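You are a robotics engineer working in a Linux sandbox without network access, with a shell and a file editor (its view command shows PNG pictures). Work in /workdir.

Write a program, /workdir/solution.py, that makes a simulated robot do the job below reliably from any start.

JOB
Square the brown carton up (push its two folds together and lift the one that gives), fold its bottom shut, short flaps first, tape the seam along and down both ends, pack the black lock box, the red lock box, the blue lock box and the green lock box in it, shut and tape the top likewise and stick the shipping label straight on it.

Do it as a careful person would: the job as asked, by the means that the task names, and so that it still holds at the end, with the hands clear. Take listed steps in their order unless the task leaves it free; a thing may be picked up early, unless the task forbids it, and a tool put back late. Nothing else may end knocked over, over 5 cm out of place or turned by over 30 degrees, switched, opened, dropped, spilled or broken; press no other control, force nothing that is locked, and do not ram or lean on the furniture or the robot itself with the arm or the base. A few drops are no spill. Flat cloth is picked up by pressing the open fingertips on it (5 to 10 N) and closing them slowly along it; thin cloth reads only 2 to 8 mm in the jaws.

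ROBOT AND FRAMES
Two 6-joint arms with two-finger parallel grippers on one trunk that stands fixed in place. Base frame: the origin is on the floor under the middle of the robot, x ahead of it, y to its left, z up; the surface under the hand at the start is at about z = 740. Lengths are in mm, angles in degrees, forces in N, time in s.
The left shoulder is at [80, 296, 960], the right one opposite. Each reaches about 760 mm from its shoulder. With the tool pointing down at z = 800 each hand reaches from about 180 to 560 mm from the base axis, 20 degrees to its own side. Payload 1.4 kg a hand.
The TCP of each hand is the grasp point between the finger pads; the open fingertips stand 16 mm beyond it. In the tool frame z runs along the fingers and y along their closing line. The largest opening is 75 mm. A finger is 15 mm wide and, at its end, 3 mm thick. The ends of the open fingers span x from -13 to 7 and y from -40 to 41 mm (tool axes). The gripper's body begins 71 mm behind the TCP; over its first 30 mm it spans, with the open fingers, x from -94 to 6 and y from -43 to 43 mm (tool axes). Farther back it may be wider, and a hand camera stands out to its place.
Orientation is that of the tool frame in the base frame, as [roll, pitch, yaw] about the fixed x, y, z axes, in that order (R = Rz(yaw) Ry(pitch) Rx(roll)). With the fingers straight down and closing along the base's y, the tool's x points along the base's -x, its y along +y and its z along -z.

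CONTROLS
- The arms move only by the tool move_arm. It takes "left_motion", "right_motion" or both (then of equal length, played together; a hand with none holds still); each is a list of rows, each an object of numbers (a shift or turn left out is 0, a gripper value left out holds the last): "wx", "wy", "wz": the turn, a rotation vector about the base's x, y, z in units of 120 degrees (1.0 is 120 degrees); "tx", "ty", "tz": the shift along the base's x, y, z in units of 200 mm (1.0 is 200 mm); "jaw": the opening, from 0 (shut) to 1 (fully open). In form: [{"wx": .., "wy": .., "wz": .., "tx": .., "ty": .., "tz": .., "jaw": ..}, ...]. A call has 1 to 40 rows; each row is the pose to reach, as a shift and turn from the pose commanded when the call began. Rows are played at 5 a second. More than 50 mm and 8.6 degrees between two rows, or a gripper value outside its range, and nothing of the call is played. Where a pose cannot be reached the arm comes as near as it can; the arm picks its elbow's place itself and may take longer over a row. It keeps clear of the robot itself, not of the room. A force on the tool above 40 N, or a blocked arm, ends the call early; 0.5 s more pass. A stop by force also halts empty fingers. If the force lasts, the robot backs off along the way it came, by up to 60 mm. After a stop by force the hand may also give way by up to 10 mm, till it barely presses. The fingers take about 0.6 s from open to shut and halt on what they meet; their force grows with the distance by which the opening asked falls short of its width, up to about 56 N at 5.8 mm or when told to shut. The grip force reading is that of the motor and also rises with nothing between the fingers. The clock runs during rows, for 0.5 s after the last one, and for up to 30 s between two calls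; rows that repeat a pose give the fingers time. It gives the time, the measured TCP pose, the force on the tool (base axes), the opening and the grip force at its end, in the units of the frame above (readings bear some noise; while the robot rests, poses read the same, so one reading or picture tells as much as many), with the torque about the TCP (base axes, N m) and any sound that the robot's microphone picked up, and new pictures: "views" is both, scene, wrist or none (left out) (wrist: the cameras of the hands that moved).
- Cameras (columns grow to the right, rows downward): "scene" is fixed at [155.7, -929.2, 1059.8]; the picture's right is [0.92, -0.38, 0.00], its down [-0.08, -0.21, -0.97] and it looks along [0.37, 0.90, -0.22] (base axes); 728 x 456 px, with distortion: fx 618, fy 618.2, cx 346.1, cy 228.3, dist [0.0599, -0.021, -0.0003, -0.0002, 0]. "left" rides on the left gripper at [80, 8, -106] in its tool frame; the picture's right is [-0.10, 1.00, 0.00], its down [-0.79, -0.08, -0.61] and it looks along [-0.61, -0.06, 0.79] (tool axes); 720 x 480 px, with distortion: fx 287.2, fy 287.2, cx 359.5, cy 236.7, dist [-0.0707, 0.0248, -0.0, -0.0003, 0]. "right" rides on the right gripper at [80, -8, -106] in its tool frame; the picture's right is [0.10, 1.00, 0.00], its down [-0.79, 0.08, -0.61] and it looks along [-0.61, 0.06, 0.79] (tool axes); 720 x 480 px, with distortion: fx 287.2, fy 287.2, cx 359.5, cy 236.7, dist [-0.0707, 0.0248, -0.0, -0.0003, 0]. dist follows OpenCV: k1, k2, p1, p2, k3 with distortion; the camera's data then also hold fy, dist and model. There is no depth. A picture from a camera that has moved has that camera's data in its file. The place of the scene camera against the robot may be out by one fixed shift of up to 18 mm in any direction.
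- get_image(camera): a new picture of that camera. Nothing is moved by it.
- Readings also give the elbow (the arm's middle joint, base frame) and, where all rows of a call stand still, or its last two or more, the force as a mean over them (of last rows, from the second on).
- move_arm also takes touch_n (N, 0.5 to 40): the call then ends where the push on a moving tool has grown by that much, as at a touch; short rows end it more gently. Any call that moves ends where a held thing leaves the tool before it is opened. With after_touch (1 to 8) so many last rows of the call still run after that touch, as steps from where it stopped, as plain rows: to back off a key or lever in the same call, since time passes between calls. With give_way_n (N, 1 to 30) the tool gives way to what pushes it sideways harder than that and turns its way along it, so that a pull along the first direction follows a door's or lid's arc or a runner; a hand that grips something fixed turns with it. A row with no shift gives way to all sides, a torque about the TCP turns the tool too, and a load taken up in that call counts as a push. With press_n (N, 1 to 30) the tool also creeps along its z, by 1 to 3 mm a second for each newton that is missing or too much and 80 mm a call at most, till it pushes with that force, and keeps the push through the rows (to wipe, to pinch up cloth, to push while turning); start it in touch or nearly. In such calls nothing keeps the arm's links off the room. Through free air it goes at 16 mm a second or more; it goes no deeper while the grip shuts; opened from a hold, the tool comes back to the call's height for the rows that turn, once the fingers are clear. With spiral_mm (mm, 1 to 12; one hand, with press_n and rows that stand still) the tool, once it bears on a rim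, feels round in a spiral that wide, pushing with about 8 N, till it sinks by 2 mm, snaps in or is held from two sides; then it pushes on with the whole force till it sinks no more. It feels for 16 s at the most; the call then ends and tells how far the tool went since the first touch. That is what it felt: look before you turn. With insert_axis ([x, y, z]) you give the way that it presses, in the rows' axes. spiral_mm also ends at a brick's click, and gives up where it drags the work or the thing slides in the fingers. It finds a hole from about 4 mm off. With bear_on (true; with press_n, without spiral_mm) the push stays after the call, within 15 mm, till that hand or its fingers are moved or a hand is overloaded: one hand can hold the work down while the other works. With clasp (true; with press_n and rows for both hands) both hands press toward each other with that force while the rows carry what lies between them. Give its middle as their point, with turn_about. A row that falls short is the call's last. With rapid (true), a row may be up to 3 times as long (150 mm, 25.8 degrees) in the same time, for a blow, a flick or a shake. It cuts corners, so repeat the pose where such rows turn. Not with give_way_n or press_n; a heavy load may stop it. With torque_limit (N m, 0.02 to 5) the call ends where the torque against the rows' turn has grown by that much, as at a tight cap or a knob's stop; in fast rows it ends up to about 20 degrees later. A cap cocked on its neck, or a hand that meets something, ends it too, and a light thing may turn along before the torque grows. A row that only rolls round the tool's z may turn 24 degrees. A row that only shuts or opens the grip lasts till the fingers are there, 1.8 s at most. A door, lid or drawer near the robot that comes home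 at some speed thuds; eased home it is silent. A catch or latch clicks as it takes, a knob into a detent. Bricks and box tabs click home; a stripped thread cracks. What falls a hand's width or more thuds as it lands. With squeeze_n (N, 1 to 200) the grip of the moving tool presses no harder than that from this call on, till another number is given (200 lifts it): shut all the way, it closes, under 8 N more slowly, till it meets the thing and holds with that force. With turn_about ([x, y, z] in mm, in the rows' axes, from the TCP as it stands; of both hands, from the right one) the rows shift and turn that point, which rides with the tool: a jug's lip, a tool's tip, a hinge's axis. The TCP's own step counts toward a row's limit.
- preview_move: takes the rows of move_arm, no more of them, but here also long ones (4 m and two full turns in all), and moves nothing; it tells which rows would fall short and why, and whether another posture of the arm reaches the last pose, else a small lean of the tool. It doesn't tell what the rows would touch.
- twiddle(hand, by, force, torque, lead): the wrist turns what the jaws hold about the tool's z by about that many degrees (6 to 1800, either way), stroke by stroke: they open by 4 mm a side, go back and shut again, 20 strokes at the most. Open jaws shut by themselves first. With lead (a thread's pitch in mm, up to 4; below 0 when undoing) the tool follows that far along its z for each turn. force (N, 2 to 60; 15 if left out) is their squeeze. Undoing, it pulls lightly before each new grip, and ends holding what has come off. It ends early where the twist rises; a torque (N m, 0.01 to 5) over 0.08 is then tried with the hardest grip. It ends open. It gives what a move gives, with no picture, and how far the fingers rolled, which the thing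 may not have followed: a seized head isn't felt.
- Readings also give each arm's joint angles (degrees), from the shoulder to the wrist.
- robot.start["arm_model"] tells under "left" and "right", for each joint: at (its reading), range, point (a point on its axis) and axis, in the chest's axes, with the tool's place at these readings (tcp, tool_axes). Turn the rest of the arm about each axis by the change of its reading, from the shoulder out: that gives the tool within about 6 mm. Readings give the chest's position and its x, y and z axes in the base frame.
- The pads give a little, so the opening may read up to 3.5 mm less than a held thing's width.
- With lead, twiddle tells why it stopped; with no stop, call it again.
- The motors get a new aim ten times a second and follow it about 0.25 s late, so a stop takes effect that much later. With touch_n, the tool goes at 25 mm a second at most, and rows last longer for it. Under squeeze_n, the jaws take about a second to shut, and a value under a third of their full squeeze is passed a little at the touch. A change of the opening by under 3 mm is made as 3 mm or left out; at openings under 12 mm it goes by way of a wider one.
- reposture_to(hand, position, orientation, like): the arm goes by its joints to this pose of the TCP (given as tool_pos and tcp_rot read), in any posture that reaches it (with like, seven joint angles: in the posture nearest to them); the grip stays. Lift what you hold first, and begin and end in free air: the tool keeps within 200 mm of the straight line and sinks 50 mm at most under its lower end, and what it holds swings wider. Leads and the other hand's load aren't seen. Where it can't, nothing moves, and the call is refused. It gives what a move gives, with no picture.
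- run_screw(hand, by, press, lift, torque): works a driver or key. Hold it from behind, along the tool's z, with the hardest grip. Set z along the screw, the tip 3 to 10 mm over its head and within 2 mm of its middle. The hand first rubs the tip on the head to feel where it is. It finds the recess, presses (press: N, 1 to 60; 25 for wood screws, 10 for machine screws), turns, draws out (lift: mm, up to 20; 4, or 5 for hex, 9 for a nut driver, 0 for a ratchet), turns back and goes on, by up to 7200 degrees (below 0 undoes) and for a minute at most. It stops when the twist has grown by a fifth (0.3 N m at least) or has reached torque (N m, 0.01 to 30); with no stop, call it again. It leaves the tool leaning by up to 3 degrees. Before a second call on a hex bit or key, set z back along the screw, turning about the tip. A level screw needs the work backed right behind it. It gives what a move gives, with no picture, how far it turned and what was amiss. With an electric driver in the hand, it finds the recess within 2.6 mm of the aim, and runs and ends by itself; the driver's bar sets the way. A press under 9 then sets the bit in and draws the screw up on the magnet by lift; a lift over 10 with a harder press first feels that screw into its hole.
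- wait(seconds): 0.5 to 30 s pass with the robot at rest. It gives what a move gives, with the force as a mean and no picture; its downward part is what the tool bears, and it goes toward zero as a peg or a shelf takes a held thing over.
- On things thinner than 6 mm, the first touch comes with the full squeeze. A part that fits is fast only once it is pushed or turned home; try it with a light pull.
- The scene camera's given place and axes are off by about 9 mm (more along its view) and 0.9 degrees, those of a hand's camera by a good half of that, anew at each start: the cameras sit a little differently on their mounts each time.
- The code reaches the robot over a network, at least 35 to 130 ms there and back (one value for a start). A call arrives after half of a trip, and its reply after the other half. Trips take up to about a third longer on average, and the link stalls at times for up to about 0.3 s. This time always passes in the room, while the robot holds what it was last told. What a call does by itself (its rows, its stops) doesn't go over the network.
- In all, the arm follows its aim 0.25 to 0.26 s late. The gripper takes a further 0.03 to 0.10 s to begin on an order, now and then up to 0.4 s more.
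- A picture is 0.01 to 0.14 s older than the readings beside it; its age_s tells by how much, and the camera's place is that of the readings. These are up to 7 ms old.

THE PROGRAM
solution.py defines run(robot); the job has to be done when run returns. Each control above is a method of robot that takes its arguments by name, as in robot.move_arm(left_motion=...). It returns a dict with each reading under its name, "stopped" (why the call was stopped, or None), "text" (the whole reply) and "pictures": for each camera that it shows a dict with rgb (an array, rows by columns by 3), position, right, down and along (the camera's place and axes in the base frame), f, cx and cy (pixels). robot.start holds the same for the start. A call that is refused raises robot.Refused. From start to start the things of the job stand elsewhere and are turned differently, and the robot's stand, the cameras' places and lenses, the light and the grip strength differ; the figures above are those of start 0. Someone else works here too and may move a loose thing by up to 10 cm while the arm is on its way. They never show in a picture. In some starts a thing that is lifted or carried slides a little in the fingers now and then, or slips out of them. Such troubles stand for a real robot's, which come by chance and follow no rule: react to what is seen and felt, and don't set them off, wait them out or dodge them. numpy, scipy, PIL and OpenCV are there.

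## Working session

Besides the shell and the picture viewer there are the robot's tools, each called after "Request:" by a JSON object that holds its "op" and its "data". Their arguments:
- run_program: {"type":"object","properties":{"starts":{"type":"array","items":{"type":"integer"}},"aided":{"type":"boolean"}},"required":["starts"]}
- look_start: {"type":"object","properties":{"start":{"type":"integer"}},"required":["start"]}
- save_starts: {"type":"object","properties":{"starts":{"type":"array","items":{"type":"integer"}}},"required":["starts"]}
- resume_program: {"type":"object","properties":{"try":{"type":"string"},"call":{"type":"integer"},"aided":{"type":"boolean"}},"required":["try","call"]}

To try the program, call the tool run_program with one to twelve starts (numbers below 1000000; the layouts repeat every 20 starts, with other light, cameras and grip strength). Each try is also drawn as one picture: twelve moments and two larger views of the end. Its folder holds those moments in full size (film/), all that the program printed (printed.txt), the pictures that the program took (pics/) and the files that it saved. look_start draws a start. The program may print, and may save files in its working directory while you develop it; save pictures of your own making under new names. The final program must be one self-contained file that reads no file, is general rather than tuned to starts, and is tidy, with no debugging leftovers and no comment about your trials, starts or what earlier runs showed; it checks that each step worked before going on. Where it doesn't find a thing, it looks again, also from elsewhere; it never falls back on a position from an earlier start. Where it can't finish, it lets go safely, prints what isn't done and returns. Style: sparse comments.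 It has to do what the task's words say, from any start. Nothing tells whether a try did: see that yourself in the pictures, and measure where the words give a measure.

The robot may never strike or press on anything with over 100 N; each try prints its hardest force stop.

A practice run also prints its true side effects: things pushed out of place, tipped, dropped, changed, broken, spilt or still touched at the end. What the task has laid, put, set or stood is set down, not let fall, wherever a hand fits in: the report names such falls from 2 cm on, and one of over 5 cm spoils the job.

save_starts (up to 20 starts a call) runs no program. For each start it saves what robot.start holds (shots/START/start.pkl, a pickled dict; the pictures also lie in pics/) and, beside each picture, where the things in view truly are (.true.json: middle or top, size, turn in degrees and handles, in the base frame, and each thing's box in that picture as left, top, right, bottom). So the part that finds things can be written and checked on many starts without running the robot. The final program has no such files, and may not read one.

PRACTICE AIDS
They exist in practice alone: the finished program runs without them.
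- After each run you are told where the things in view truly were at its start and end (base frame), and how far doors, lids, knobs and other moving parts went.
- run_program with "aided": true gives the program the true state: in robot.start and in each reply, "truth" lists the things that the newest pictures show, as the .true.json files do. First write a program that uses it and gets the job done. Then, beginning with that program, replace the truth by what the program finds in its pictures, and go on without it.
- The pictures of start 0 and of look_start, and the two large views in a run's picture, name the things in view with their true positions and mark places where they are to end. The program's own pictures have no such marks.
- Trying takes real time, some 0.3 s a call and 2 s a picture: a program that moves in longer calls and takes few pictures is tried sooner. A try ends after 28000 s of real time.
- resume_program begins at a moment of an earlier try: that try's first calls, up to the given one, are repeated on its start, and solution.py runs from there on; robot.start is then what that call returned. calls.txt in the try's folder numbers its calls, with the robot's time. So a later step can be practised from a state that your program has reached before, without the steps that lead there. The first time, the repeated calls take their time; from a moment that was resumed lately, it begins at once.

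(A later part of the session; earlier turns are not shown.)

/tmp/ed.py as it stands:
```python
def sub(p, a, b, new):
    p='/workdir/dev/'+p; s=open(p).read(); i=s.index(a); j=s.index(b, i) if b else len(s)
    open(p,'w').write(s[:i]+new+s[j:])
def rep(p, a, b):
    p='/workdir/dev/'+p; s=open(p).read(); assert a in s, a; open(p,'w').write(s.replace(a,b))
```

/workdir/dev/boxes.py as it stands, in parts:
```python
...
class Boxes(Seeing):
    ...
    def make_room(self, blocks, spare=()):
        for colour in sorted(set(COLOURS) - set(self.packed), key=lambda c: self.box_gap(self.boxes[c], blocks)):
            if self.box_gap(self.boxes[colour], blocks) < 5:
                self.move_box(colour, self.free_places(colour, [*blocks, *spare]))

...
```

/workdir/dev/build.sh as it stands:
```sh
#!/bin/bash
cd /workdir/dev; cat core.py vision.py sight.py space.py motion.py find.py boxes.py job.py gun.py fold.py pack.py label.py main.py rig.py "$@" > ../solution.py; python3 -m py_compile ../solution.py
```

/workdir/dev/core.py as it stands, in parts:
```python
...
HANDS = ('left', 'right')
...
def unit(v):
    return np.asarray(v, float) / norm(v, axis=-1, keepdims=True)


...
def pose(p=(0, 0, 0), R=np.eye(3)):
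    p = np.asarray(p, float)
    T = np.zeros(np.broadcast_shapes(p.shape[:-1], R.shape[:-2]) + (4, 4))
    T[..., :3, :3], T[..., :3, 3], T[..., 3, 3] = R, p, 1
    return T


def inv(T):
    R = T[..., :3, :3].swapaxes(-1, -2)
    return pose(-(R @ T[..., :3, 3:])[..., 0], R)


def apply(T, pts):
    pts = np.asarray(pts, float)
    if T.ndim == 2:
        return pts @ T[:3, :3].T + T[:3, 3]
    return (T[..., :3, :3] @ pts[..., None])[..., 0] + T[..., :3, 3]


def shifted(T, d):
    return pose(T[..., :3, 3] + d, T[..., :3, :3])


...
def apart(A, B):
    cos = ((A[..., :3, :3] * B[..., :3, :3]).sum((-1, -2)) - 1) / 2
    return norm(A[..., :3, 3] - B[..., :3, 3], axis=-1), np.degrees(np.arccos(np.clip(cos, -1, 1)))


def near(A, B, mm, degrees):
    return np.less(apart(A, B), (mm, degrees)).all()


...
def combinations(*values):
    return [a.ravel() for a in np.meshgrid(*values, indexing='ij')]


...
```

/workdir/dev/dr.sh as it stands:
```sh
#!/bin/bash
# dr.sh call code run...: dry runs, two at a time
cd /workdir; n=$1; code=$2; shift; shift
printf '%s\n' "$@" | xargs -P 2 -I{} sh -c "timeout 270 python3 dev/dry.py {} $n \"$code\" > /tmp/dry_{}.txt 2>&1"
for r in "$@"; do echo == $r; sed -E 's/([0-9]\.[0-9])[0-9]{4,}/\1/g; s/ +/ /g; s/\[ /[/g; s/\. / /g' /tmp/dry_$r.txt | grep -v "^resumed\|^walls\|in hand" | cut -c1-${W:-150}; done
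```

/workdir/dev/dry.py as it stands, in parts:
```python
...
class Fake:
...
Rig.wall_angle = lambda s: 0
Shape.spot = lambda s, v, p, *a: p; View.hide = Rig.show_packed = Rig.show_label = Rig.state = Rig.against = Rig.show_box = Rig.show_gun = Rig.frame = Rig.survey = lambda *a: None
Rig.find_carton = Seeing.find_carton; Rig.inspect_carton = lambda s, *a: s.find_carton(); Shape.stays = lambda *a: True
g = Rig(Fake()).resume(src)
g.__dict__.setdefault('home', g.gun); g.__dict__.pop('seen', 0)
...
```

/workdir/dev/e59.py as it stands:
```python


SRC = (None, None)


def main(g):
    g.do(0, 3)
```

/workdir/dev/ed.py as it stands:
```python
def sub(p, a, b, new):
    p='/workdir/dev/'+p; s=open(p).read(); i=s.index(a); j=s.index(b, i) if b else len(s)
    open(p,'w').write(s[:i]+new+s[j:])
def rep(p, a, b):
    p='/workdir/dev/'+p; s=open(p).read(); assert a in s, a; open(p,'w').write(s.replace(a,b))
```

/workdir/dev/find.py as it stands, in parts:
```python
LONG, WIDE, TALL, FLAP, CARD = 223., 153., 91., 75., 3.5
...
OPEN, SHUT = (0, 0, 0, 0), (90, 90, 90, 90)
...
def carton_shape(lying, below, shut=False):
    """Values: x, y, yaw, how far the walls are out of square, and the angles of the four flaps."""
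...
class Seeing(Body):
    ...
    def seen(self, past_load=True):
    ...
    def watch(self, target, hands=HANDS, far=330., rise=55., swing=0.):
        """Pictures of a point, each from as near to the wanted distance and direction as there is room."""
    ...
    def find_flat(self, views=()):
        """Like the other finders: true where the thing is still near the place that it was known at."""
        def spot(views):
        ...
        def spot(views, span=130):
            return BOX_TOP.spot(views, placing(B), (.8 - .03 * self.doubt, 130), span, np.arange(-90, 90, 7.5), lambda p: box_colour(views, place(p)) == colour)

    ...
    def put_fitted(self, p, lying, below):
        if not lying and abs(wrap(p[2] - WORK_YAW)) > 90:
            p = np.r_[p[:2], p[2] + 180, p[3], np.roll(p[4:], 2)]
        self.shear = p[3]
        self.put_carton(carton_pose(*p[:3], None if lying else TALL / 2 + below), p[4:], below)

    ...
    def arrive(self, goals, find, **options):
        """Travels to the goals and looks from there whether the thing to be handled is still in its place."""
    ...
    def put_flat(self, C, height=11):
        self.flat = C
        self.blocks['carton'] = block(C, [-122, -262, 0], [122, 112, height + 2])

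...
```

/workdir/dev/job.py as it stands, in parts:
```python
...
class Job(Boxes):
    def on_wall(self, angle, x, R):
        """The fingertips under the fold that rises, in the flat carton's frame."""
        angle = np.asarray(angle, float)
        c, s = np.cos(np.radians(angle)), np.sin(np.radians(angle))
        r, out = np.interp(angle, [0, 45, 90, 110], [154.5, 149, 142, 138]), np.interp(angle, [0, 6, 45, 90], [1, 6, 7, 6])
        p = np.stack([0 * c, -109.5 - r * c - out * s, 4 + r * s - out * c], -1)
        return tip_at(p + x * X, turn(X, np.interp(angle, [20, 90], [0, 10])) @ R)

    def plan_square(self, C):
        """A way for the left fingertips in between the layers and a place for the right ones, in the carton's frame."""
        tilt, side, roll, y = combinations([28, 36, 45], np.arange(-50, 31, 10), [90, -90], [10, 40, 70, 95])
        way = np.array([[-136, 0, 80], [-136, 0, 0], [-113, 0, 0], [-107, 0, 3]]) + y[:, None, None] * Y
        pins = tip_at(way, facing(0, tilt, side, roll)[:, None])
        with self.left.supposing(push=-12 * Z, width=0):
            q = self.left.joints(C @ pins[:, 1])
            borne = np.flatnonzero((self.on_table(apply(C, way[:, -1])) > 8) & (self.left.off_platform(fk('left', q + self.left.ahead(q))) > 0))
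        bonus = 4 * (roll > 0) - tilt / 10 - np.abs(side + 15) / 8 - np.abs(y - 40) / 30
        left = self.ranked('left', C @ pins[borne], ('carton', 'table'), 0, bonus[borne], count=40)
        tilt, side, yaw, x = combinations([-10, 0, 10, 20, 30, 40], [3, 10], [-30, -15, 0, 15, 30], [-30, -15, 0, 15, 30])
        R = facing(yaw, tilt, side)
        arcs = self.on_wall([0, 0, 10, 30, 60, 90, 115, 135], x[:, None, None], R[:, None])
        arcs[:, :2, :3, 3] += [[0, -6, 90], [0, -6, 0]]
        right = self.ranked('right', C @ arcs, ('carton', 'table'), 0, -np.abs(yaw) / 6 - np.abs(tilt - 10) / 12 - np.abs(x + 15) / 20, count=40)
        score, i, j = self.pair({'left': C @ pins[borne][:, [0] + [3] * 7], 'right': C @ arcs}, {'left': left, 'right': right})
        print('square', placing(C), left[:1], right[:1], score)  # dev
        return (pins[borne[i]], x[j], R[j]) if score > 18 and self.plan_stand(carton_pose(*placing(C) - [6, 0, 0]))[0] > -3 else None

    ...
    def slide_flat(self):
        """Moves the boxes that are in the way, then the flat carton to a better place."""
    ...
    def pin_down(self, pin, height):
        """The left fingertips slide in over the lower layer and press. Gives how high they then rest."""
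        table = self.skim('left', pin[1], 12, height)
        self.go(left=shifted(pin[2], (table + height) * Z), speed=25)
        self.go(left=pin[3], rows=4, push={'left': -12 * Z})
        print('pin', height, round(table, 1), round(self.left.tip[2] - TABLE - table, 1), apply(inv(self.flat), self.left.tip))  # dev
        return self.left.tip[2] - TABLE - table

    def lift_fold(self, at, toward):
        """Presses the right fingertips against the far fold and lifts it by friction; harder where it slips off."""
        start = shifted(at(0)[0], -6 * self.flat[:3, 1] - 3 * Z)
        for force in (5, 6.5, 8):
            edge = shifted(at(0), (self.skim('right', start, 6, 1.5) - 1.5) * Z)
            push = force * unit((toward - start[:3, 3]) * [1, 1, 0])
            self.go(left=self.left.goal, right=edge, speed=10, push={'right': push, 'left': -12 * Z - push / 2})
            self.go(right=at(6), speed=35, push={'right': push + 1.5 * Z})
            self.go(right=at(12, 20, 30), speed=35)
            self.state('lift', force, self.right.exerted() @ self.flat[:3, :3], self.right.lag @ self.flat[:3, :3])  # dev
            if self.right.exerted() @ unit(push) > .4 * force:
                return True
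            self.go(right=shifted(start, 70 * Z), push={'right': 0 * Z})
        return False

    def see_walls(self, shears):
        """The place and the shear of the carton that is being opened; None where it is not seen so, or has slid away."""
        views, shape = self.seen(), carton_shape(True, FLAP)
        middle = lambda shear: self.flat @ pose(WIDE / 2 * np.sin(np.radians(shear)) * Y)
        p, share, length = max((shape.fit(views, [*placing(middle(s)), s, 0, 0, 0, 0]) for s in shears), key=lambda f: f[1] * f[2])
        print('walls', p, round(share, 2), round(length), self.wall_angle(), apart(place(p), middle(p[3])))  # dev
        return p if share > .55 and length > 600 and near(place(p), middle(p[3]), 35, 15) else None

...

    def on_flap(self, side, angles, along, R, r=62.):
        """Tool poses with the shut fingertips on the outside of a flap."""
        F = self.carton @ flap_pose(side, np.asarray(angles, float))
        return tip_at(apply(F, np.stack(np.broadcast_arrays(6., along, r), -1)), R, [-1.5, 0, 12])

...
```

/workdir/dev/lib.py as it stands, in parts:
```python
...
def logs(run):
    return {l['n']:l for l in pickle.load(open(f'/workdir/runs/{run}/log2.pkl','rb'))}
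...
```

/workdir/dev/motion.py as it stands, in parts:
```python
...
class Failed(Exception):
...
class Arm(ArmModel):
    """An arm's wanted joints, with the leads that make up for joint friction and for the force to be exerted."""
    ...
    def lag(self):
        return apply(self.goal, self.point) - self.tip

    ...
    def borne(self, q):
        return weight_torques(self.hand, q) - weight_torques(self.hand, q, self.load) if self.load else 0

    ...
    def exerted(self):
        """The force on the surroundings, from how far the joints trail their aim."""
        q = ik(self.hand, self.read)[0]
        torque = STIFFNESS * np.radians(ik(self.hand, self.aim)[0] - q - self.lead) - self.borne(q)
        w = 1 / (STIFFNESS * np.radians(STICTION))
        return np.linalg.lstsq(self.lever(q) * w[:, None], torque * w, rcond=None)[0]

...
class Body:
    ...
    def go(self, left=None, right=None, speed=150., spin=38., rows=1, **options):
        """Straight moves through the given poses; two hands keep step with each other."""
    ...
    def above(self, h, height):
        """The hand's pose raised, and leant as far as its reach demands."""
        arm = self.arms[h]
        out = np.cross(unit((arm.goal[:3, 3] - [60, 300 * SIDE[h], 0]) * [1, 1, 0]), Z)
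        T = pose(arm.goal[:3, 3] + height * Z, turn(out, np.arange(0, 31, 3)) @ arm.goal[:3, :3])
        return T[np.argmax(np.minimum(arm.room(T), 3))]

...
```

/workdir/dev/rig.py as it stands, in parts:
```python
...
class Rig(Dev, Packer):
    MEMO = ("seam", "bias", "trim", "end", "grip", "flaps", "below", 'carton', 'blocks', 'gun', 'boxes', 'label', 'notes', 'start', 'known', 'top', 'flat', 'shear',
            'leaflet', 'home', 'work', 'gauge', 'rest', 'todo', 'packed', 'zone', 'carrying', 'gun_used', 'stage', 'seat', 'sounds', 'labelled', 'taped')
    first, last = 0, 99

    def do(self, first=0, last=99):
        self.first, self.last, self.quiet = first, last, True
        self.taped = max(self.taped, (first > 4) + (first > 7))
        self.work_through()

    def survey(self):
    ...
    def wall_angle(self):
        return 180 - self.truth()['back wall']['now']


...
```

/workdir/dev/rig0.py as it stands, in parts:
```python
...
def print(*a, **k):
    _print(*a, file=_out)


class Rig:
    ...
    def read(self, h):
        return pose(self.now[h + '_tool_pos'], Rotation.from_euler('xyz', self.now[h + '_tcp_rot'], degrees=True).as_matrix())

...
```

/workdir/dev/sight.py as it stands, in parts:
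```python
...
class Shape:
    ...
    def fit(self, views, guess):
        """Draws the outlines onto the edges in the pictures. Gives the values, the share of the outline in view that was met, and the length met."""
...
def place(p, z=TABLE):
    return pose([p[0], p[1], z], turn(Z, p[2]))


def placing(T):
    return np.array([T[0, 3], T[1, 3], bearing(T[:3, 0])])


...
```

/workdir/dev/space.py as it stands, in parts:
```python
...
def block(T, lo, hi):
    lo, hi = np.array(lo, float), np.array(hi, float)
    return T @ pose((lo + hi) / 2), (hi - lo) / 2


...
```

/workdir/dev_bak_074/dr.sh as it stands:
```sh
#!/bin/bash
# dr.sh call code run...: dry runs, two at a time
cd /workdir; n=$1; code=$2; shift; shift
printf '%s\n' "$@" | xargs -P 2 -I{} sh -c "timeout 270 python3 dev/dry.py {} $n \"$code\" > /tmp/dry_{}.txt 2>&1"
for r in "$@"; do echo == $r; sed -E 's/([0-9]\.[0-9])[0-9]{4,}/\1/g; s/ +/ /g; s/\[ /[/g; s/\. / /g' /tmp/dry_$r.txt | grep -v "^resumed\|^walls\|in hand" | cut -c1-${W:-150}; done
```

```bash
cd /workdir; cat > dev/sq.py <<'E'
exec(open('/workdir/dev/lib.py').read())
L=logs(sys.argv[1]); C0=None
for n in range(int(sys.argv[2]),int(sys.argv[3])+1):
    l=L[n]; T={t['name']:t for t in l['reply'].get('truth',[])}
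    A={}
    for h in HANDS:
        A[h]=Arm(h,l['arms'][h]['read']); A[h].__dict__.update(l['arms'][h])
    c=T.get('brown carton')
    C=l['memo']['gauge']@place([*c['centre'][:2],c['yaw']+90]) if c else l['memo']['flat']
    F=l['memo']['flat']
    w=[t['now'] if 'back' not in k else 180-t['now'] for k,t in T.items() if k.endswith('wall') and 'now' in t]
    print(n, 'C',c and (placing(inv(F)@C),c['tilt']),'w',w[:1],'L',apply(inv(C),A['left'].tip),A['left'].exerted()@C[:3,:3],'R',apply(inv(C),A['right'].tip).round(),A['right'].exerted()@C[:3,:3],(A['right'].lag@C[:3,:3]).round())
E
python3 dev/sq.py 100_start400 24 34 | sed 's/  */ /g'; echo; python3 dev/sq.py 100_start400 43 52| sed 's/  */ /g'; echo; python3 dev/sq.py 100_start412 44 54| sed 's/  */ /g'; echo; python3 dev/sq.py 100_start408 72 81| sed 's/  */ /g'
```

```text
24 C (array([ 2.2, 1.4, -1.9]), 0) w [2.0] L [-116.6 32.1 5.2] [ 4.8 -1.3 -19.3] R [ -10. -272. 91.] [-0.2 0.2 -0.4] [-2. 1. 2.]
25 C (array([ 2.2, 1.4, -1.9]), 0) w [2.0] L [-116.7 32.4 5. ] [ 4.7 -1.3 -19.1] R [ -10. -273. 4.] [-0.1 0.2 0.2] [2. 2. 1.]
26 C (array([ 2.2, 1.4, -1.9]), 0) w [2.0] L [-116.7 32.3 5. ] [ 4.7 -1.3 -19.1] R [ -9. -274. 1.] [-0.3 0.5 -7.5] [ 1. 2. -1.]
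27 C (array([ 2.2, 1.4, -1.9]), 0) w [2.0] L [-116.7 32.3 5. ] [ 4.7 -1.3 -19.1] R [ -13. -273. 2.] [ 0.5 -0. 1.4] [5. 2. 4.]
28 C (array([ 2.2, 1.4, -1.9]), 0) w [2.0] L [-116.7 32.3 5. ] [ 4.7 -1.3 -19.1] R [ -9. -274. 2.] [-0.4 0.4 -0.8] [0. 2. 0.]
29 C (array([ 2.2, 1.4, -1.9]), 0) w [2.0] L [-115.4 32.4 5.4] [ 5.5 -3.9 -18.8] R [ -13. -263. 1.] [-1.6 3.9 -0.8] [ 4. -3. 1.]
30 C (array([ 2.8, 2.7, -1.9]), 4) w [3.6] L [-115.9 31.1 5.5] [ 5.4 -3.9 -18.8] R [ -12. -263. 13.] [-1.3 3.9 1.2] [ 3. -3. 1.]
31 C (array([ 2.8, 2.7, -1.9]), 1) w [31.6] L [-115.7 31.1 5.6] [ 5.4 -3.9 -18.7] R [ -13. -243. 77.] [-1.2 4. 0.3] [ 4. -4. -3.]
32 C (array([9.1, 9.1, 1.1]), 2) w [18.30000000000001] L [-116.9 31. 5.9] [ 2.9 -3.3 -15.4] R [ -27. -195. 127.] [-0.1 0.4 0.5] [-0. -2. 1.]
33 C (array([9.1, 9.1, 1.1]), 2) w [18.3] L [-117. 30.8 5.9] [ 3. -3.4 -15.5] R [ -31. -267. 38.] [ 0. 0. -1.1] [ 1. -0. -0.]
34 C (array([9.1, 9.1, 1.1]), 2) w [18.3] L [-117. 30.8 5.9] [ 3. -3.4 -15.5] R [ -33. -307. 36.] [ 0.3 -0.1 1.4] [4. 0. 1.]

43 C (array([0.8, 2. , 0.6]), 1) w [18.1] L [-113.4 37.2 5. ] [ 5.4 -1.9 -19.7] R [ -17. -265. 94.] [ 0. -0.1 -0.6] [-1. -1. -1.]
44 C (array([0.8, 2. , 0.6]), 1) w [18.1] L [-113.3 37.2 5. ] [ 5.4 -1.9 -19.7] R [ -21. -271. 4.] [ 0.4 -0.5 1.7] [ 2. -1. 1.]
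45 C (array([0.8, 2. , 0.6]), 1) w [18.1] L [-113.2 37.1 5. ] [ 5.3 -1.9 -19.6] R [ -21. -272. 0.] [ 0.2 -0.1 -5.8] [ 2. -0. -0.]
46 C (array([0.8, 2. , 0.6]), 1) w [18.1] L [-113.2 37.2 5. ] [ 5.3 -1.9 -19.6] R [ -22. -273. 2.] [ 0.4 -0.2 1.9] [4. 1. 3.]
47 C (array([0.8, 2. , 0.6]), 1) w [18.1] L [-113.2 37.2 5. ] [ 5.3 -1.9 -19.6] R [ -20. -273. 0.] [ 0.1 -0. 0.9] [2. 1. 2.]
48 C (array([0.8, 2. , 0.6]), 1) w [18.1] L [-112.3 37.4 5.5] [ 5.8 -4.4 -19.6] R [ -23. -258. 1.] [-1.1 2.8 0.6] [ 5. -8. 1.]
49 C (array([0.8, 2. , 0.6]), 1) w [23.4] L [-112.3 37.4 5.4] [ 5.8 -4.4 -19.5] R [ -26. -253. 16.] [-0.6 1.9 0.8] [ 7. -12. -2.]
50 C (array([0.8, 2. , 0.6]), 0) w [38.9] L [-112.3 37.3 5.5] [ 5.7 -4.4 -19.4] R [ -30. -230. 76.] [0. 0.8 2.3] [ 11. -15. -2.]
51 C (array([0.8, 2. , 0.6]), 1) w [17.8] L [-112.3 37.3 5.5] [ 5.7 -4.4 -19.4] R [ -23. -273. 71.] [ 0.2 0.4 -1.5] [ 4. 1. -1.]
52 C (array([0.8, 2. , 0.6]), 1) w [17.8] L [-112.3 37.3 5.5] [ 5.7 -4.4 -19.4] R [ -19. -273. 4.] [-0.1 0.4 -1.1] [0. 1. 1.]

44 C (array([ 0.9, 1.6, -1.9]), 0) w [2.0] L [-116.2 35.2 5.6] [ 2.7 -1.3 -16.3] R [ 34. -269. 94.] [-0.1 0.1 -0.2] [ 0. 1. -1.]
45 C (array([ 0.9, 1.6, -1.9]), 0) w [2.0] L [-116.1 35.1 5.6] [ 2.7 -1.3 -16.2] R [ 39. -271. 9.] [ 0.2 0.1 -1.4] [-1. 1. -4.]
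46 C (array([ 0.9, 1.6, -1.9]), 0) w [2.0] L [-116.1 35.1 5.6] [ 2.7 -1.3 -16.2] R [ 35. -271. -0.] [ 0.1 0.2 -5.9] [ 3. 1. -0.]
47 C (array([ 0.9, 1.6, -1.9]), 0) w [2.0] L [-116.1 35.1 5.6] [ 2.7 -1.3 -16.2] R [ 35. -271. 4.] [0.2 0.1 0.4] [3. 0. 1.]
48 C (array([ 0.9, 1.6, -1.9]), 0) w [2.0] L [-116.1 35.1 5.6] [ 2.7 -1.3 -16.2] R [ 39. -272. 2.] [-0.3 0.2 0.2] [-1. 1. -1.]
49 C (array([ 0.9, 1.6, -1.9]), 0) w [2.0] L [-116. 35.9 5.5] [ 3.8 -3.9 -16.3] R [ 34. -260. 2.] [-1.6 3.9 -0.5] [ 4. -4. -1.]
50 C (array([ 0.9, 1.6, -1.9]), 0) w [4.7] L [-116. 35.9 5.6] [ 3.8 -4. -16.4] R [ 33. -260. 10.] [-1.8 4. 2.4] [ 4. -4. 4.]
51 C (array([ 1.2, 2.6, -1.9]), 2) w [29.0] L [-115.9 35. 5.6] [ 3.7 -3.9 -16.1] R [ 33. -243. 73.] [-2. 4.3 1.9] [ 4. -2. 1.]
52 C (array([ 7.9, 11. , 2.1]), 5) w [45.8] L [-117.2 34.4 5.4] [ 2.5 -3.7 -15.1] R [ 22. -217. 119.] [-1.2 3.3 1.9] [-8. 17. 9.]
53 C (array([ 8.8, 72.4, 1.1]), 0) w [10.199999999999989] L [-121.8 -29.5 2.9] [ 2.5 -3.3 -14.2] R [ 15. -85. 96.] [-0.4 -0.3 0.8] [4. 1. 5.]
54 C (array([ 8.8, 72.4, 1.1]), 0) w [10.199999999999989] L [-121.8 -29.5 2.9] [ 2.5 -3.3 -14.2] R [ 15. -85. 95.] [-0.3 -0.3 0.8] [4. 1. 5.]

72 C (array([ 1.9, 1.2, -1.2]), 0) w [2.0] L [-116.5 63.8 5.6] [ 2. -0.7 -14.6] R [ -13. -271. 93.] [-0.3 0.2 0.6] [ 1. -0. -0.]
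73 C (array([ 1.9, 1.2, -1.2]), 0) w [2.0] L [-116.4 63.9 5.5] [ 1.9 -0.8 -14.6] R [ -11. -272. 8.] [ 0.1 0.1 -0.6] [ 0. 1. -3.]
74 C (array([ 1.9, 1.2, -1.2]), 0) w [2.0] L [-116.4 63.9 5.5] [ 1.9 -0.8 -14.6] R [ -14. -272. 1.] [ 0.2 0.1 -6.5] [ 3. 0. -1.]
75 C (array([ 1.9, 1.2, -1.2]), 0) w [2.0] L [-116.4 63.9 5.5] [ 1.9 -0.8 -14.6] R [ -14. -270. 4.] [ 0.4 -0.2 0.1] [ 3. -1. 2.]
76 C (array([ 1.9, 1.2, -1.2]), 0) w [2.0] L [-116.4 63.9 5.5] [ 1.9 -0.8 -14.6] R [ -11. -273. 3.] [ 0.1 0.1 -0.6] [-0. 1. -0.]
77 C (array([ 1.9, 1.2, -1.2]), 0) w [2.0] L [-116.5 64.4 5.2] [ 2.6 -3.3 -14.5] R [ -14. -261. 1.] [-1.1 4.2 -0.3] [ 3. -4. 1.]
78 C (array([ 1.9, 1.2, -1.2]), 0) w [5.6] L [-116.5 64.4 5.2] [ 2.6 -3.3 -14.5] R [ -14. -261. 11.] [-1.3 4.3 1.8] [ 3. -4. 3.]
79 C (array([ 2.9, 0.9, -1.2]), 0) w [30.8] L [-117.4 64.7 5.2] [ 2.5 -3.3 -14.4] R [ -14. -241. 74.] [-1.2 4.2 0.9] [ 1. -3. 0.]
80 C (array([ 3.2, 1.9, -1.2]), 0) w [55.3] L [-117.5 63.8 5.2] [ 2.4 -3.1 -14.3] R [ -14. -198. 122.] [-0.2 2.1 0.9] [-0. 7. 6.]
81 C (array([ 4.4, 2.5, -0.2]), 0) w [135.0] L [-117.5 65. 5.1] [ 2.3 -3.2 -14.2] R [-18. -21. 99.] [-0.1 1.4 -1.7] [-2. 7. 2.]
```

```bash
cd /workdir; cat dev/sight.py | sed -n 1,235p
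```

```text
class Plan(View):
    """What most pictures show on one level, as seen from straight above."""

    def __init__(self, views, z, step=2.):
        self.grid, self.step = level_grid(z, step, (-80, -800), (900, 520)), step
        weights = np.zeros((5,) + self.grid.shape[:2], np.float32)
        tones = np.zeros(weights.shape + (3,), np.int16)
        for view in views:
            tone, seen = view.sample(self.grid, view.tone)
            steep = seen / ((self.grid - view.T[:3, 3]) ** 2).sum(-1) * (view.T[2, 3] - z)
            i, j = np.nonzero(steep > weights.min(0))
            slot = weights[:, i, j].argmin(0)
            weights[slot, i, j], tones[slot, i, j] = steep[i, j], tone[i, j]
        tones = np.where(weights[..., None] > 0, tones, np.take_along_axis(tones, weights.argmax(0)[None, ..., None], 0))
        self.tone, self.free = np.sort(tones, 0)[2], (weights.max(0) > 0).astype(np.uint8)

    def project(self, P):
        return (P[..., :2] - self.grid[0, 0, :2]) / [self.step, -self.step]

    def sight(self, P):
        return 0 * P - 1e4 * Z, np.full(P.shape[:-1], self.step)


def ramp(x, zero, one):
    return np.clip((x - zero) / (one - zero), 0, 1)


def like_card(t):
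    return ramp(t[..., 0] - t[..., 1], .18, .36) * ramp(np.abs(t[..., 0] + .62 * t[..., 1]), .2, .1)


def like_paper(t):
    return ramp(np.hypot(t[..., 0], t[..., 1] + .05), .3, .12)


def like_tape(t):
    return ramp(t[..., 0] - t[..., 1], 0, .3)


def like_blue(t):
    return ramp(t[..., 1] - t[..., 0], .12, .32) * ramp(t[..., 1], -.02, .06)


def like_table(t):
    return ramp(t[..., 0], -.04, -.09) * ramp(t[..., 0], -.4, -.3) * ramp(t[..., 1], .06, 0)


def contrast(inner, outer):
    return np.sqrt(((inner - outer) ** 2) @ np.array([3, 3, 1], np.float32))


class Shape:
    """A thing as convex faces that follow from some values (first x, y, yaw), each face with the colour to be expected on it."""

    def __init__(self, faces, likes, step, doubt=(30, 30, 20)):
        self.faces = faces if callable(faces) else lambda p: apply(place(p), np.array(faces))
        self.likes, self.step, self.doubt = likes, step, np.array(doubt, float)

    def likeness(self, face, inner, outer):
        like = lambda t: np.choose(np.minimum(face, len(self.likes) - 1), [f(t) for f in self.likes])
        return like(inner) * (inner[..., 2] > outer[..., 2] if self.likes[0] is like_paper else 1 - .7 * like(outer))

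    def rims(self, view, faces, spacing):
        """Points on the outlines in view: each one's face, its weights of the corners, and the way out across the line of sight."""
        count, corners = faces.shape[:2]
        edges = np.roll(faces, -1, 1) - faces
        parts = np.maximum(norm(edges, axis=-1) / spacing + .5, 1).astype(int).ravel()
        first = np.repeat(np.arange(len(parts)), parts)
        share = np.concatenate([(np.arange(n) + .5) / n for n in parts])[:, None]
        face, eye = first // corners, np.eye(count * corners)
        W = eye[first] * (1 - share) + eye[face * corners + (first + 1) % corners] * share
        P = W @ faces.reshape(-1, 3)
        ray = unit(view.sight(P)[0])
        out = unit(np.cross(edges.reshape(-1, 3)[first], ray) + 1e-9)
        lean = (out * (P - faces.mean(1)[face])).sum(1)
        out *= np.sign(lean)[:, None]
        P = P + 3 * out
        normals = unit(np.cross(edges[:, 0], edges[:, corners // 4]))
        back = (P @ normals.T - (faces[:, 0] * normals).sum(1)) / (ray @ normals.T + 1e-9)
        Q = P[:, None] - back[..., None] * ray[:, None]
        within = ((Q[:, :, None] - faces) * np.cross(normals[:, None], edges)).sum(-1).min(-1) > 0
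        kind = np.minimum(np.arange(count), len(self.likes) - 1)
        keep = ~(within & (back > np.where(kind[face, None] == kind, -20, 8))).any(1) & (np.abs(lean) > 2)
        return face[keep], W[keep], out[keep]

    def search(self, views, guess, span, turns, count=1):
        """The best places and yaws on a grid round a guess."""
        shifts = np.transpose(combinations(*[np.arange(-(s // self.step), s // self.step + 1) * self.step for s in np.broadcast_to(span, 2)], [0.]))
        scores = np.zeros((len(turns), len(shifts)))
        for row, angle in zip(scores, turns):
            faces = self.faces(guess + angle * (np.arange(len(guess)) == 2))
            for view in views:
                face, W, out = self.rims(view, faces, 4 * self.step)
                P = W @ faces.reshape(-1, 3)
                for k in range(0, len(shifts) if len(P) else 0, 4000):
                    (inner, a), (outer, b) = [view.tones(P + s * self.step * out + shifts[k:k + 4000, None]) for s in (-.8, .8)]
                    row[k:k + 4000] += (self.likeness(face, inner, outer) * np.tanh(2 * contrast(inner, outer)) * (a & b)).mean(1)
        found = []
        for n in range(count):
            i, j = np.unravel_index(scores.argmax(), scores.shape)
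            found.append(guess + np.r_[shifts[j, :2], turns[i], np.zeros(len(guess) - 3)])
            scores[:, norm(shifts - shifts[j], axis=1) < 35] = -1
        return found

    def fit(self, views, guess):
        """Draws the outlines onto the edges in the pictures. Gives the values, the share of the outline in view that was met, and the length met."""
        p, spacing = np.array(guess, float), min(self.step, 8)
        across = np.linspace(-1, 1, 33)[:, None]
        for reach in np.geomspace(1.3 * self.step, 2, 5):
            faces, rows = self.faces(p), []
            for view in views:
                face, W, out = self.rims(view, faces, spacing)
                if not len(face):
                    continue
                P = W @ faces.reshape(-1, 3)
                pixel = view.sight(P)[1]
                t, half = (reach + pixel) * across, np.maximum(pixel, reach / 14)
                (deep, _), (inner, a), (outer, b), (beyond, _) = [view.tones(P + (t + s * half)[..., None] * out) for s in (-2.2, -1, 1, 2.2)]
                edge = contrast(inner, outer) * self.likeness(face, deep, beyond)
                peak = np.argmax(np.sqrt(edge) * (1 - .5 * across ** 2), 0), np.arange(len(P))
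                crest = np.maximum(edge - .7 * edge[peak], 0) * (np.abs(t - t[peak]) < 2 * half)
                target = (P * out).sum(1) + (crest * t).sum(0) / (crest.sum(0) + 1e-9)
                strength = ramp(edge[peak], .04, .3) * (peak[0] % 32 > 0)
                rows.append([x[(a & b)[10:23].all(0)] for x in (W, out, target, strength, .4 + .6 * pixel)])
            if sum(len(r[0]) for r in rows) < 6:
                return p, 0., 0.
            W, out, target, strength, noise = map(np.concatenate, zip(*rows))
            miss = lambda p: (W @ self.faces(p).reshape(-1, 3) * out).sum(1) - target
            J = np.array([miss(p + d) - miss(p - d) for d in .5 * np.eye(len(p))]).T
            for width in reach / np.array([1, 2, 3, 5]):
                r = miss(p)
                w = strength / (noise + width / 3) ** 2 / (1 + (r / (noise + width)) ** 2) ** 2 / 2
                p = p - np.linalg.solve(J.T * w @ J + np.diag(self.doubt ** -2), J.T @ (w * r) + (p - guess) / self.doubt ** 2)
        met = ramp(strength, 0, .4) * ramp(np.abs(miss(p)) / noise, 4, 2)
        return p, met.mean(), met.sum() * spacing

    def spot(self, views, guess, least, span=120, turns=np.arange(-48, 49, 6), right=lambda p: True):
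        """The values that fit best, near a guess or else within a span of it; None where too little of the outline is met."""
        guess = np.array(guess, float)
        fits = [self.fit(views, guess)]
        if fits[0][1] < (1 + least[0]) / 2 or fits[0][2] < least[1] or not right(fits[0][0]):
            fits += [self.fit(views, p) for p in self.search(views, guess, span, turns, 4)]
        fits = [f for f in fits if right(f[0])]
        self.fits = fits  # dev
        fits = [f for f in fits if f[1] > least[0] and f[2] > least[1]]
        return max(fits, key=lambda f: f[1] * f[2])[0] if fits else None

    def stays(self, views, known):
        """Whether pictures from close by agree with the known values."""
        p, share, length = Shape(self.faces, self.likes, self.step, np.r_[4, 4, 2, self.doubt[3:] / 6]).fit(views, known)
        self.fits = [(p, share, length)]  # dev
        print('   stays', (p - known)[:3], round(share, 2), round(length))  # dev
        return share > .6 and length > 250 and norm((p - known)[:3] * [1, 1, 2]) < 9

    def carried(self, views, F, doubt, slips):
        """The true pose of a thing in the hand that should be at F and may have slipped by one of the given amounts."""
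        local = self.faces(np.zeros(3)) - TABLE * Z
        moved = lambda p: F @ pose(p[:3], turn(p[3:]))
        free = Shape(lambda p: apply(moved(p), local), self.likes, self.step, doubt)
        p, share, length = max((free.fit(views, np.array(slip, float)) for slip in slips), key=lambda f: f[1] * f[2])
        return moved(p), share, length


def place(p, z=TABLE):
    return pose([p[0], p[1], z], turn(Z, p[2]))


def placing(T):
    return np.array([T[0, 3], T[1, 3], bearing(T[:3, 0])])


def rectangle(x0, x1, y0, y1, z=0.):
    return np.array([[x0, y0, z], [x1, y0, z], [x1, y1, z], [x0, y1, z]], float)


def ring(corners, parts=4):
    return np.linspace(corners, np.roll(corners, -1, 0), parts, endpoint=False, axis=1).reshape(-1, 3)


def circle(x, y, z, radius):
    return np.array([[x, y, z] + radius * heading(a) for a in np.arange(16) * 22.5])


BOX_TOP = Shape([rectangle(-43, 43, -23.3, 23.3, 36)], [like_paper], 5)
PACKED_TOP = Shape([rectangle(-43, 43, -23.3, 23.3, 36 + FLOOR)], [like_paper], 5)
LABEL_TOP = Shape([rectangle(-38, 38, -57, 57, 75)], [like_paper], 6)
STUCK_LABEL = Shape([rectangle(-38, 38, -57, 57, 95)], [like_paper], 6)
HELD_LABEL = Shape([[[-38, *a], [38, *a], [38, *b], [-38, *b]] for a, b in (((-15, 0), (18, -1)), ((18, -1), (50, -6)), ((50, -6), (97, -17)))], [like_paper], 6)
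FLAT_CARTON = Shape([rectangle(-119, 119, -40, 109, 9), rectangle(-122, 122, -261, -40, 11)], [like_card], 12)
AJAR_CARTONS = [Shape([[[-119, y, z], [119, y, z], [119, 109, 7], [-119, 109, 7]], rectangle(-122, 122, y - 221, y, z), rectangle(-122, 122, -110, 109, 3)],
                      [like_card], 12) for y, z in ((-39, 24), (-36, 40), (-30, 60), (-20, 82))]
GUN_HANDLE = [ring(rectangle(-154, -24, -29, -10, z)) for z in (46, 15)] + [ring(rectangle(-154, -24, 15, 46, y)[:, [0, 2, 1]]) for y in (-29, -10)]
GUN_FACES = np.array([circle(35, 7, 6, 55.3), circle(35, 7, 54, 55.3), circle(35, 7, 54, 37.2)] + GUN_HANDLE)
GUN = Shape(GUN_FACES[[1, 2, 3, 5, 6]], [like_tape, like_blue], 8)
OVERTURNED = pose(27 * Z, turn(Y, -4) @ turn(X, 180)) @ pose(-29 * Z)
GUN_PLATE = Shape([apply(OVERTURNED, [[-41, 22, 0], [67, 22, 0], [151, -47, 0], [143, -53, 0], [-38, -34, 0]])], [like_paper], 7)
ON_EDGE = [pose([0, -29, z], turn(X, -90) @ turn(Z, angle)) for z, angle in ((48.5, -22), (86.5, 49.7), (46, 186.4))]
GUN_RESTS = [(GUN, pose(), .65), (GUN_PLATE, OVERTURNED, .9)] + [(Shape(apply(R, GUN_FACES), [like_tape, like_tape, like_blue], 8), R, .65) for R in ON_EDGE]
LEAFLET = Shape([[[-210, -98, 2], [210, -98, 2], [210, 52, 262], [-210, 52, 262]]], [like_paper], 18)
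BOX_TONES = {'black': (0, 0), 'red': (.75, -.05), 'blue': (-.33, .45), 'green': (-.45, -.27)}


def box_colour(views, B):
    border = apply(B, ring(rectangle(-45.5, 45.5, -26, 26, 36), 10))[None]
    tones = np.concatenate([t[m] for t, m in (v.tones(border) for v in views)] + [np.zeros((1, 3))])
    return min(BOX_TONES, key=lambda c: np.median(norm(tones[:, :2] - BOX_TONES[c], axis=1)))


def table_outline(plan):
    mask = cv2.morphologyEx(((like_table(plan.tone / 1000) > .5) & (plan.free > 0)).astype(np.uint8), cv2.MORPH_OPEN, np.ones((9, 9)))
    count, parts, stats, _ = cv2.connectedComponentsWithStats(mask)
    large = np.isin(parts, 1 + np.flatnonzero(stats[1:, cv2.CC_STAT_AREA] > 4000))
    return cv2.convexHull(plan.grid[large][:, :2].astype(np.float32))
```

```bash
cd /workdir/dev; cat > /tmp/e4.py <<'E'
from ed import *
rep('job.py', "combinations([28, 36, 45], np.arange(-50, 31, 10), [90, -90], [10, 40, 70, 95])", "combinations([35, 40, 45], np.arange(-50, 31, 10), [90, -90], [10, 40, 70])")
rep('job.py', "[-113, 0, 0], [-107, 0, 3]])", "[-113, 0, 0], [-109, 0, 3]])")
rep('job.py', "self.go(left=pin[3], rows=4, push", "self.go(left=shifted(pin[3], table * Z), rows=4, push")
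rep('job.py', "print('square', placing(C), left[:1], right[:1], score)  # dev", "print('square', placing(C), round(score), i is not None and [a[borne[i]] for a in (tilt, side, roll, y)], len(borne), len(left), len(right))  # dev")
rep('job.py', "if self.right.exerted() @ unit(push) > .4 * force:", "if self.ajar or self.right.exerted() @ unit(push) > .4 * force:")
sub('job.py', "    def see_walls(self", "    def on_flap(self", '''    def opened(self, shear):
        """The values of the carton's shape when it is opened this far where it lay."""
        return [*placing(self.flat @ pose(WIDE / 2 * np.sin(np.radians(shear)) * Y)), shear, *OPEN]

    def seen_shear(self, guesses):
        """How far the walls in the last pictures are past the upright; None where they are not up, or have slid away."""
        views, shape = self.seen(), carton_shape(True, FLAP)
        p, share, length = max((shape.fit(views, self.opened(s)) for s in guesses), key=merit)
        print('walls', p[:4], round(share, 2), round(length), self.wall_angle(), apart(place(p), place(self.opened(p[3]))))  # dev
        return p[3] if share > .55 and length > 600 and near(place(p), place(self.opened(p[3])), 22, 7) else None

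    def raise_walls(self, at):
        """Takes the lifted fold over the upright until the walls stay square, or lets it down where they do not follow."""
        across = self.flat[:3, 1]
        self.go(left=self.left.goal, right=at(40, 50, 60), speed=60, hold=2, push={'right': across}, views='wrist')
        if self.seen_shear(range(-52, -11, 8)) is None and not self.doubt:
            return self.go(right=np.r_[at(45, 30, 15), shifted(at(15), -20 * across)], speed=70, push={'right': 0 * Z})
        for hold in (55, 90, 120):
            self.go(right=at(*np.linspace(60, 138, 8)[1:]), speed=110, hold=hold, push={'right': -Z})
            self.go(left=self.left.goal, right=at(*np.linspace(138, 60, 8)[1:]), speed=70, hold=2, push={'right': 0 * Z}, views='wrist')
            shear = self.seen_shear(range(-28, 45, 8))
            if shear is None or shear > -2:
                break

    def find_walls(self):
        """Finds the carton after a try at opening it, with its walls up or sunk back."""
        self.put_flat(self.flat, WIDE)
        views = self.watch(apply(self.flat, [0, -20, 60]), far=380., swing=15. * self.doubt)
        fits = (carton_shape(True, FLAP).spot(views, self.opened(shear), (.75 - .03 * self.doubt, 900)) for shear in (0, -18, -36))
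        p = next((p for p in fits if p is not None and p[3] > -50), None)
        self.find_flat(views) if p is None else self.put_fitted(p, True, FLAP)

    def square(self):
        """Holds the lower layer down and lifts the fold that gives; once more where the walls sink back."""
        height = 4.5
        if self.doubt:
            self.find_walls()
        for attempt in range(14):
            flat = self.carton is None
            if not flat:
                self.flat = place(self.carton_place) @ pose(-WIDE / 2 * np.sin(np.radians(self.shear)) * Y)
                print('shear', self.shear)  # dev
                if self.shear > -4 - attempt / 2:
                    return
            plan, find = self.plan_square(self.flat), self.find_flat if flat else self.find_carton
            if plan is None and not flat:
                return
            if plan is None or flat and abs(placing(self.flat)[2]) > 21 + 4 * attempt + 15 * self.doubt:
                self.slide_flat()
                continue
            pin, x, R = plan
            self.make_room([block(self.flat, [-130, -115, 0], [155, 115, 36])])
            if not self.arrive({'left': self.flat @ pin[0], 'right': self.flat @ shifted(self.on_wall(0, x, R), [0, -6, 90])}, find, jaw={h: 0 for h in HANDS}):
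                continue
            pin, at = self.flat @ pin, lambda *angles: self.flat @ self.on_wall(angles, x, R)
            rise = self.pin_down(pin, height)
            if 1.3 < rise < 5.2 and self.lift_fold(at, pin[3, :3, 3]):
                self.raise_walls(at)
                find = self.find_walls
            self.go(left=shifted(pin[3], -70 * pin[3, :3, 2]), right=self.above('right', 40), push={'left': 0 * Z})
            height += .9 * (rise < 1.3) - .8 * (rise > 5.2)
            find()
        raise Failed('the carton cannot be squared up')

''')
rep('find.py', """        self.flat = C
        self.blocks['carton']""", """        self.flat, self.carton, self.ajar = C, None, height > 11
        self.blocks = {name: b for name, b in self.blocks.items() if not name.startswith('carton')}
        self.blocks['carton']""")
rep('rig.py', "'labelled', 'taped')", "'labelled', 'taped', 'ajar')\n    ajar = False")
rep('dry.py', "Shape.spot = lambda s, v, p, *a: p;", "Shape.spot = lambda s, v, p, *a: np.array(p, float);")
E
PYTHONPATH=. python3 /tmp/e4.py; ./build.sh e59.py; cd ..; for l in $(seq 0 19); do for d in $(ls -d runs/{100,09?,08?,07?}_start* | sort -r); do n=${d##*start}; if [ $((n%20)) = $l ] && [ -s $d/log2.pkl ] && grep -q "^STEP 1 " $d/out.txt && grep -q "^STEP 0" $d/out.txt; then echo -n "$(basename $d):$(grep '^STEP 1 ' $d/out.txt | head -1 | awk '{print $5}') "; break; fi; done; done; cat dev/all.sh
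```

```text
100_start400:17 093_start281:17 089_start262:17 089_start263:17 093_start284:17 095_start305:17 078_start206:17 100_start407:17 100_start408:17 100_start409:17 089_start270:17 100_start411:17 100_start412:17 100_start413:17 084_start14:17 085_start255:17 089_start256:17 085_start257:17 089_start278:17 100_start419:17 #!/bin/bash
# all.sh code: dry run of every layout
cd /workdir; N=40000 W=${W:-110} dev/dr.sh 17 "$1" 082_start0 078_start121 078_start142 082_start3 078_start184 082_start5 078_start206 081_start227 082_start8 081_start229 081_start230 082_start11 081_start232 082_start13 082_start14 081_start235 081_start236 081_start237 082_start19
```

```bash
cd /workdir; cat > dev/all.sh <<'E'
#!/bin/bash
# all.sh code: dry run of every layout
cd /workdir; N=40000 W=${W:-110} dev/dr.sh 17 "$1" 100_start400 093_start281 089_start262 089_start263 093_start284 095_start305 078_start206 100_start407 100_start408 100_start409 089_start270 100_start411 100_start412 100_start413 084_start14 085_start255 089_start256 085_start257 089_start278 100_start419
E
time dev/all.sh "g.do(1,4)" > /tmp/all.txt; python3 - <<'E'
for blk in open('/tmp/all.txt').read().split('== ')[1:]:
    L=blk.splitlines()
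    sq=[L[i-1] for i,l in enumerate(L) if l.startswith('skim left')][:1]
    pre=[l for l in L if l.startswith('square')]
    k=[i for i,l in enumerate(L) if l.startswith('skim left')]
    last=[l for l in L[:k[0]] if l.startswith('square')][-1:] if k else pre[-1:]
    print(L[0], len(pre), sum(l.startswith('drag') for l in L), sum(l.startswith('move') for l in L), last, [l[:70] for l in L if 'Trouble' in l or 'Error' in l][:1], L[-1])
E
```

```text
100_start400 20 1 0 ['square [465.1 -50.2 -8.5] 47 [-10, 3, 90, 40] 34 15 62'] ['Trouble with squaring the carton up: the carton cannot be squared up']  end 333.2 12
093_start281 14 0 0 ['square [469.1 -24.6 9.3] 48 [-10, 3, 90, 40] 64 37 51'] ['Trouble with squaring the carton up: the carton cannot be squared up']  end 320.3 21
089_start262 19 1 1 ['square [462.8 -110.9 0.4] 48 [-10, 10, 90, 40] 32 13 40'] ['Trouble with squaring the carton up: the carton cannot be squared up']  end 351.4 12
089_start263 14 0 0 ['square [449.1 -12.1 0.5] 47 [-10, 10, 90, 40] 14 7 40'] ['Trouble with squaring the carton up: the carton cannot be squared up']  end 328.0 8
093_start284 26 1 0 ['square [473.9 -46.7 5.1] 49 [-10, 10, 90, 40] 42 23 74'] ['Trouble with squaring the carton up: the carton cannot be squared up']  end 331.0 21
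095_start305 26 1 0 ['square [486.6 -84.6 -6.3] 50 [-10, 3, 90, 40] 46 21 40'] ['Trouble with squaring the carton up: the carton cannot be squared up']  end 336.3 12
078_start206 29 1 2 ['square [477.7 -82.2 -0.1] 50 [-10, 3, 90, 40] 56 29 40'] ['Trouble with squaring the carton up: the carton cannot be squared up']  end 372.1 14
100_start407 14 0 0 ['square [521.8 -94 4.4] 49 [10, 10, 90, 40] 141 40 40'] ['Trouble with squaring the carton up: the carton cannot be squared up']  end 323.3 9
100_start408 20 1 1 ['square [457.3 -95.7 8.7] 48 [-10, 10, 90, 40] 34 15 40'] ['Trouble with squaring the carton up: the carton cannot be squared up']  end 352.5 12
100_start409 20 1 0 ['square [475.7 -85 6.9] 47 [-10, 3, 90, 40] 57 28 71'] ['Trouble with squaring the carton up: the carton cannot be squared up']  end 327.2 11
089_start270 23 1 1 ['square [469.4 -85.6 1.1] 47 [-10, 3, 90, 40] 49 26 56'] ['Trouble with squaring the carton up: the carton cannot be squared up']  end 347.3 21
100_start411 21 1 4 ['square [473.5 -26.3 -13.3] 49 [-10, 3, 90, 40] 38 21 40'] ['Trouble with squaring the carton up: the carton cannot be squared up']  end 430.8 17
100_start412 20 1 0 ['square [456.9 -50.5 4.1] 37 [-10, 10, 90, 70] 37 20 49'] ['Trouble with squaring the carton up: the carton cannot be squared up']  end 340.1 27
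100_start413 14 0 1 ['square [472 -134.4 -12.9] 46 [-10, 3, 90, 40] 111 31 53'] ['Trouble with squaring the carton up: the carton cannot be squared up']  end 349.9 10
084_start14 22 1 1 ['square [478.4 -94.5 -0 ] 49 [-10, 3, 90, 40] 42 21 40'] ['Trouble with squaring the carton up: the carton cannot be squared up']  end 350.1 12
085_start255 20 1 0 ['square [463.4 -105.6 -5.1] 49 [-10, 10, 90, 40] 31 14 40'] ['Trouble with squaring the carton up: the carton cannot be squared up']  end 334.4 10
089_start256 20 1 1 ['square [475.8 -78.5 -3 ] 48 [-10, 3, 90, 40] 81 39 56'] ['Trouble with squaring the carton up: the carton cannot be squared up']  end 351.7 13
085_start257 20 1 1 ['square [468.7 -91.3 -2.5] 49 [-10, 3, 90, 70] 46 22 72'] ['Trouble with squaring the carton up: the carton cannot be squared up']  end 347.8 14
089_start278 14 0 1 ['square [479.6 -114.6 1.1] 49 [-10, 3, 90, 40] 50 24 40'] ['Trouble with squaring the carton up: the carton cannot be squared up']  end 342.0 10
100_start419 24 1 3 ['square [462 -76.9 -9.3] 49 [-10, 3, 90, 40] 78 33 40'] ['Trouble with squaring the carton up: the carton cannot be squared up']  end 394.2 17
real	2m30.896s
user	4m31.351s
sys	0m12.020s
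```

```bash
cd /workdir/dev; cat > /tmp/e5.py <<'E'
from ed import *
rep('job.py', "i is not None and [a[borne[i]] for a in (tilt, side, roll, y)], len(borne)", "i is not None and (pins[borne[i], 0, :3, 2].round(2).tolist(), y[borne[i]]), len(borne)")
rep('dry.py', "g = Rig(Fake())", "_lf = Job.lift_fold; Job.lift_fold = lambda s, *a: setattr(s, 'ajar', True) or _lf(s, *a)\ng = Rig(Fake())")
E
PYTHONPATH=. python3 /tmp/e5.py; ./build.sh e59.py; cat > /tmp/sq.sh <<'E'
cd /workdir; for f in runs/$1_start*/out.txt; do echo "$(basename $(dirname $f)): "; grep -E '^pin |^walls|^ +lift |Trouble|DONE|Error|^shear' $f | sed -E 's/^ +lift ([0-9.]+) .*rw=([0-9]+).*/L\1:\2/; s/^ +lift ([0-9.]+) .*/L\1:0/; s/([0-9]\.[0-9])[0-9]{3,}/\1/g; s/ +/ /g' | cut -c1-120 | tr '\n' '|'; echo; done
E
```

```text
(no output)
```

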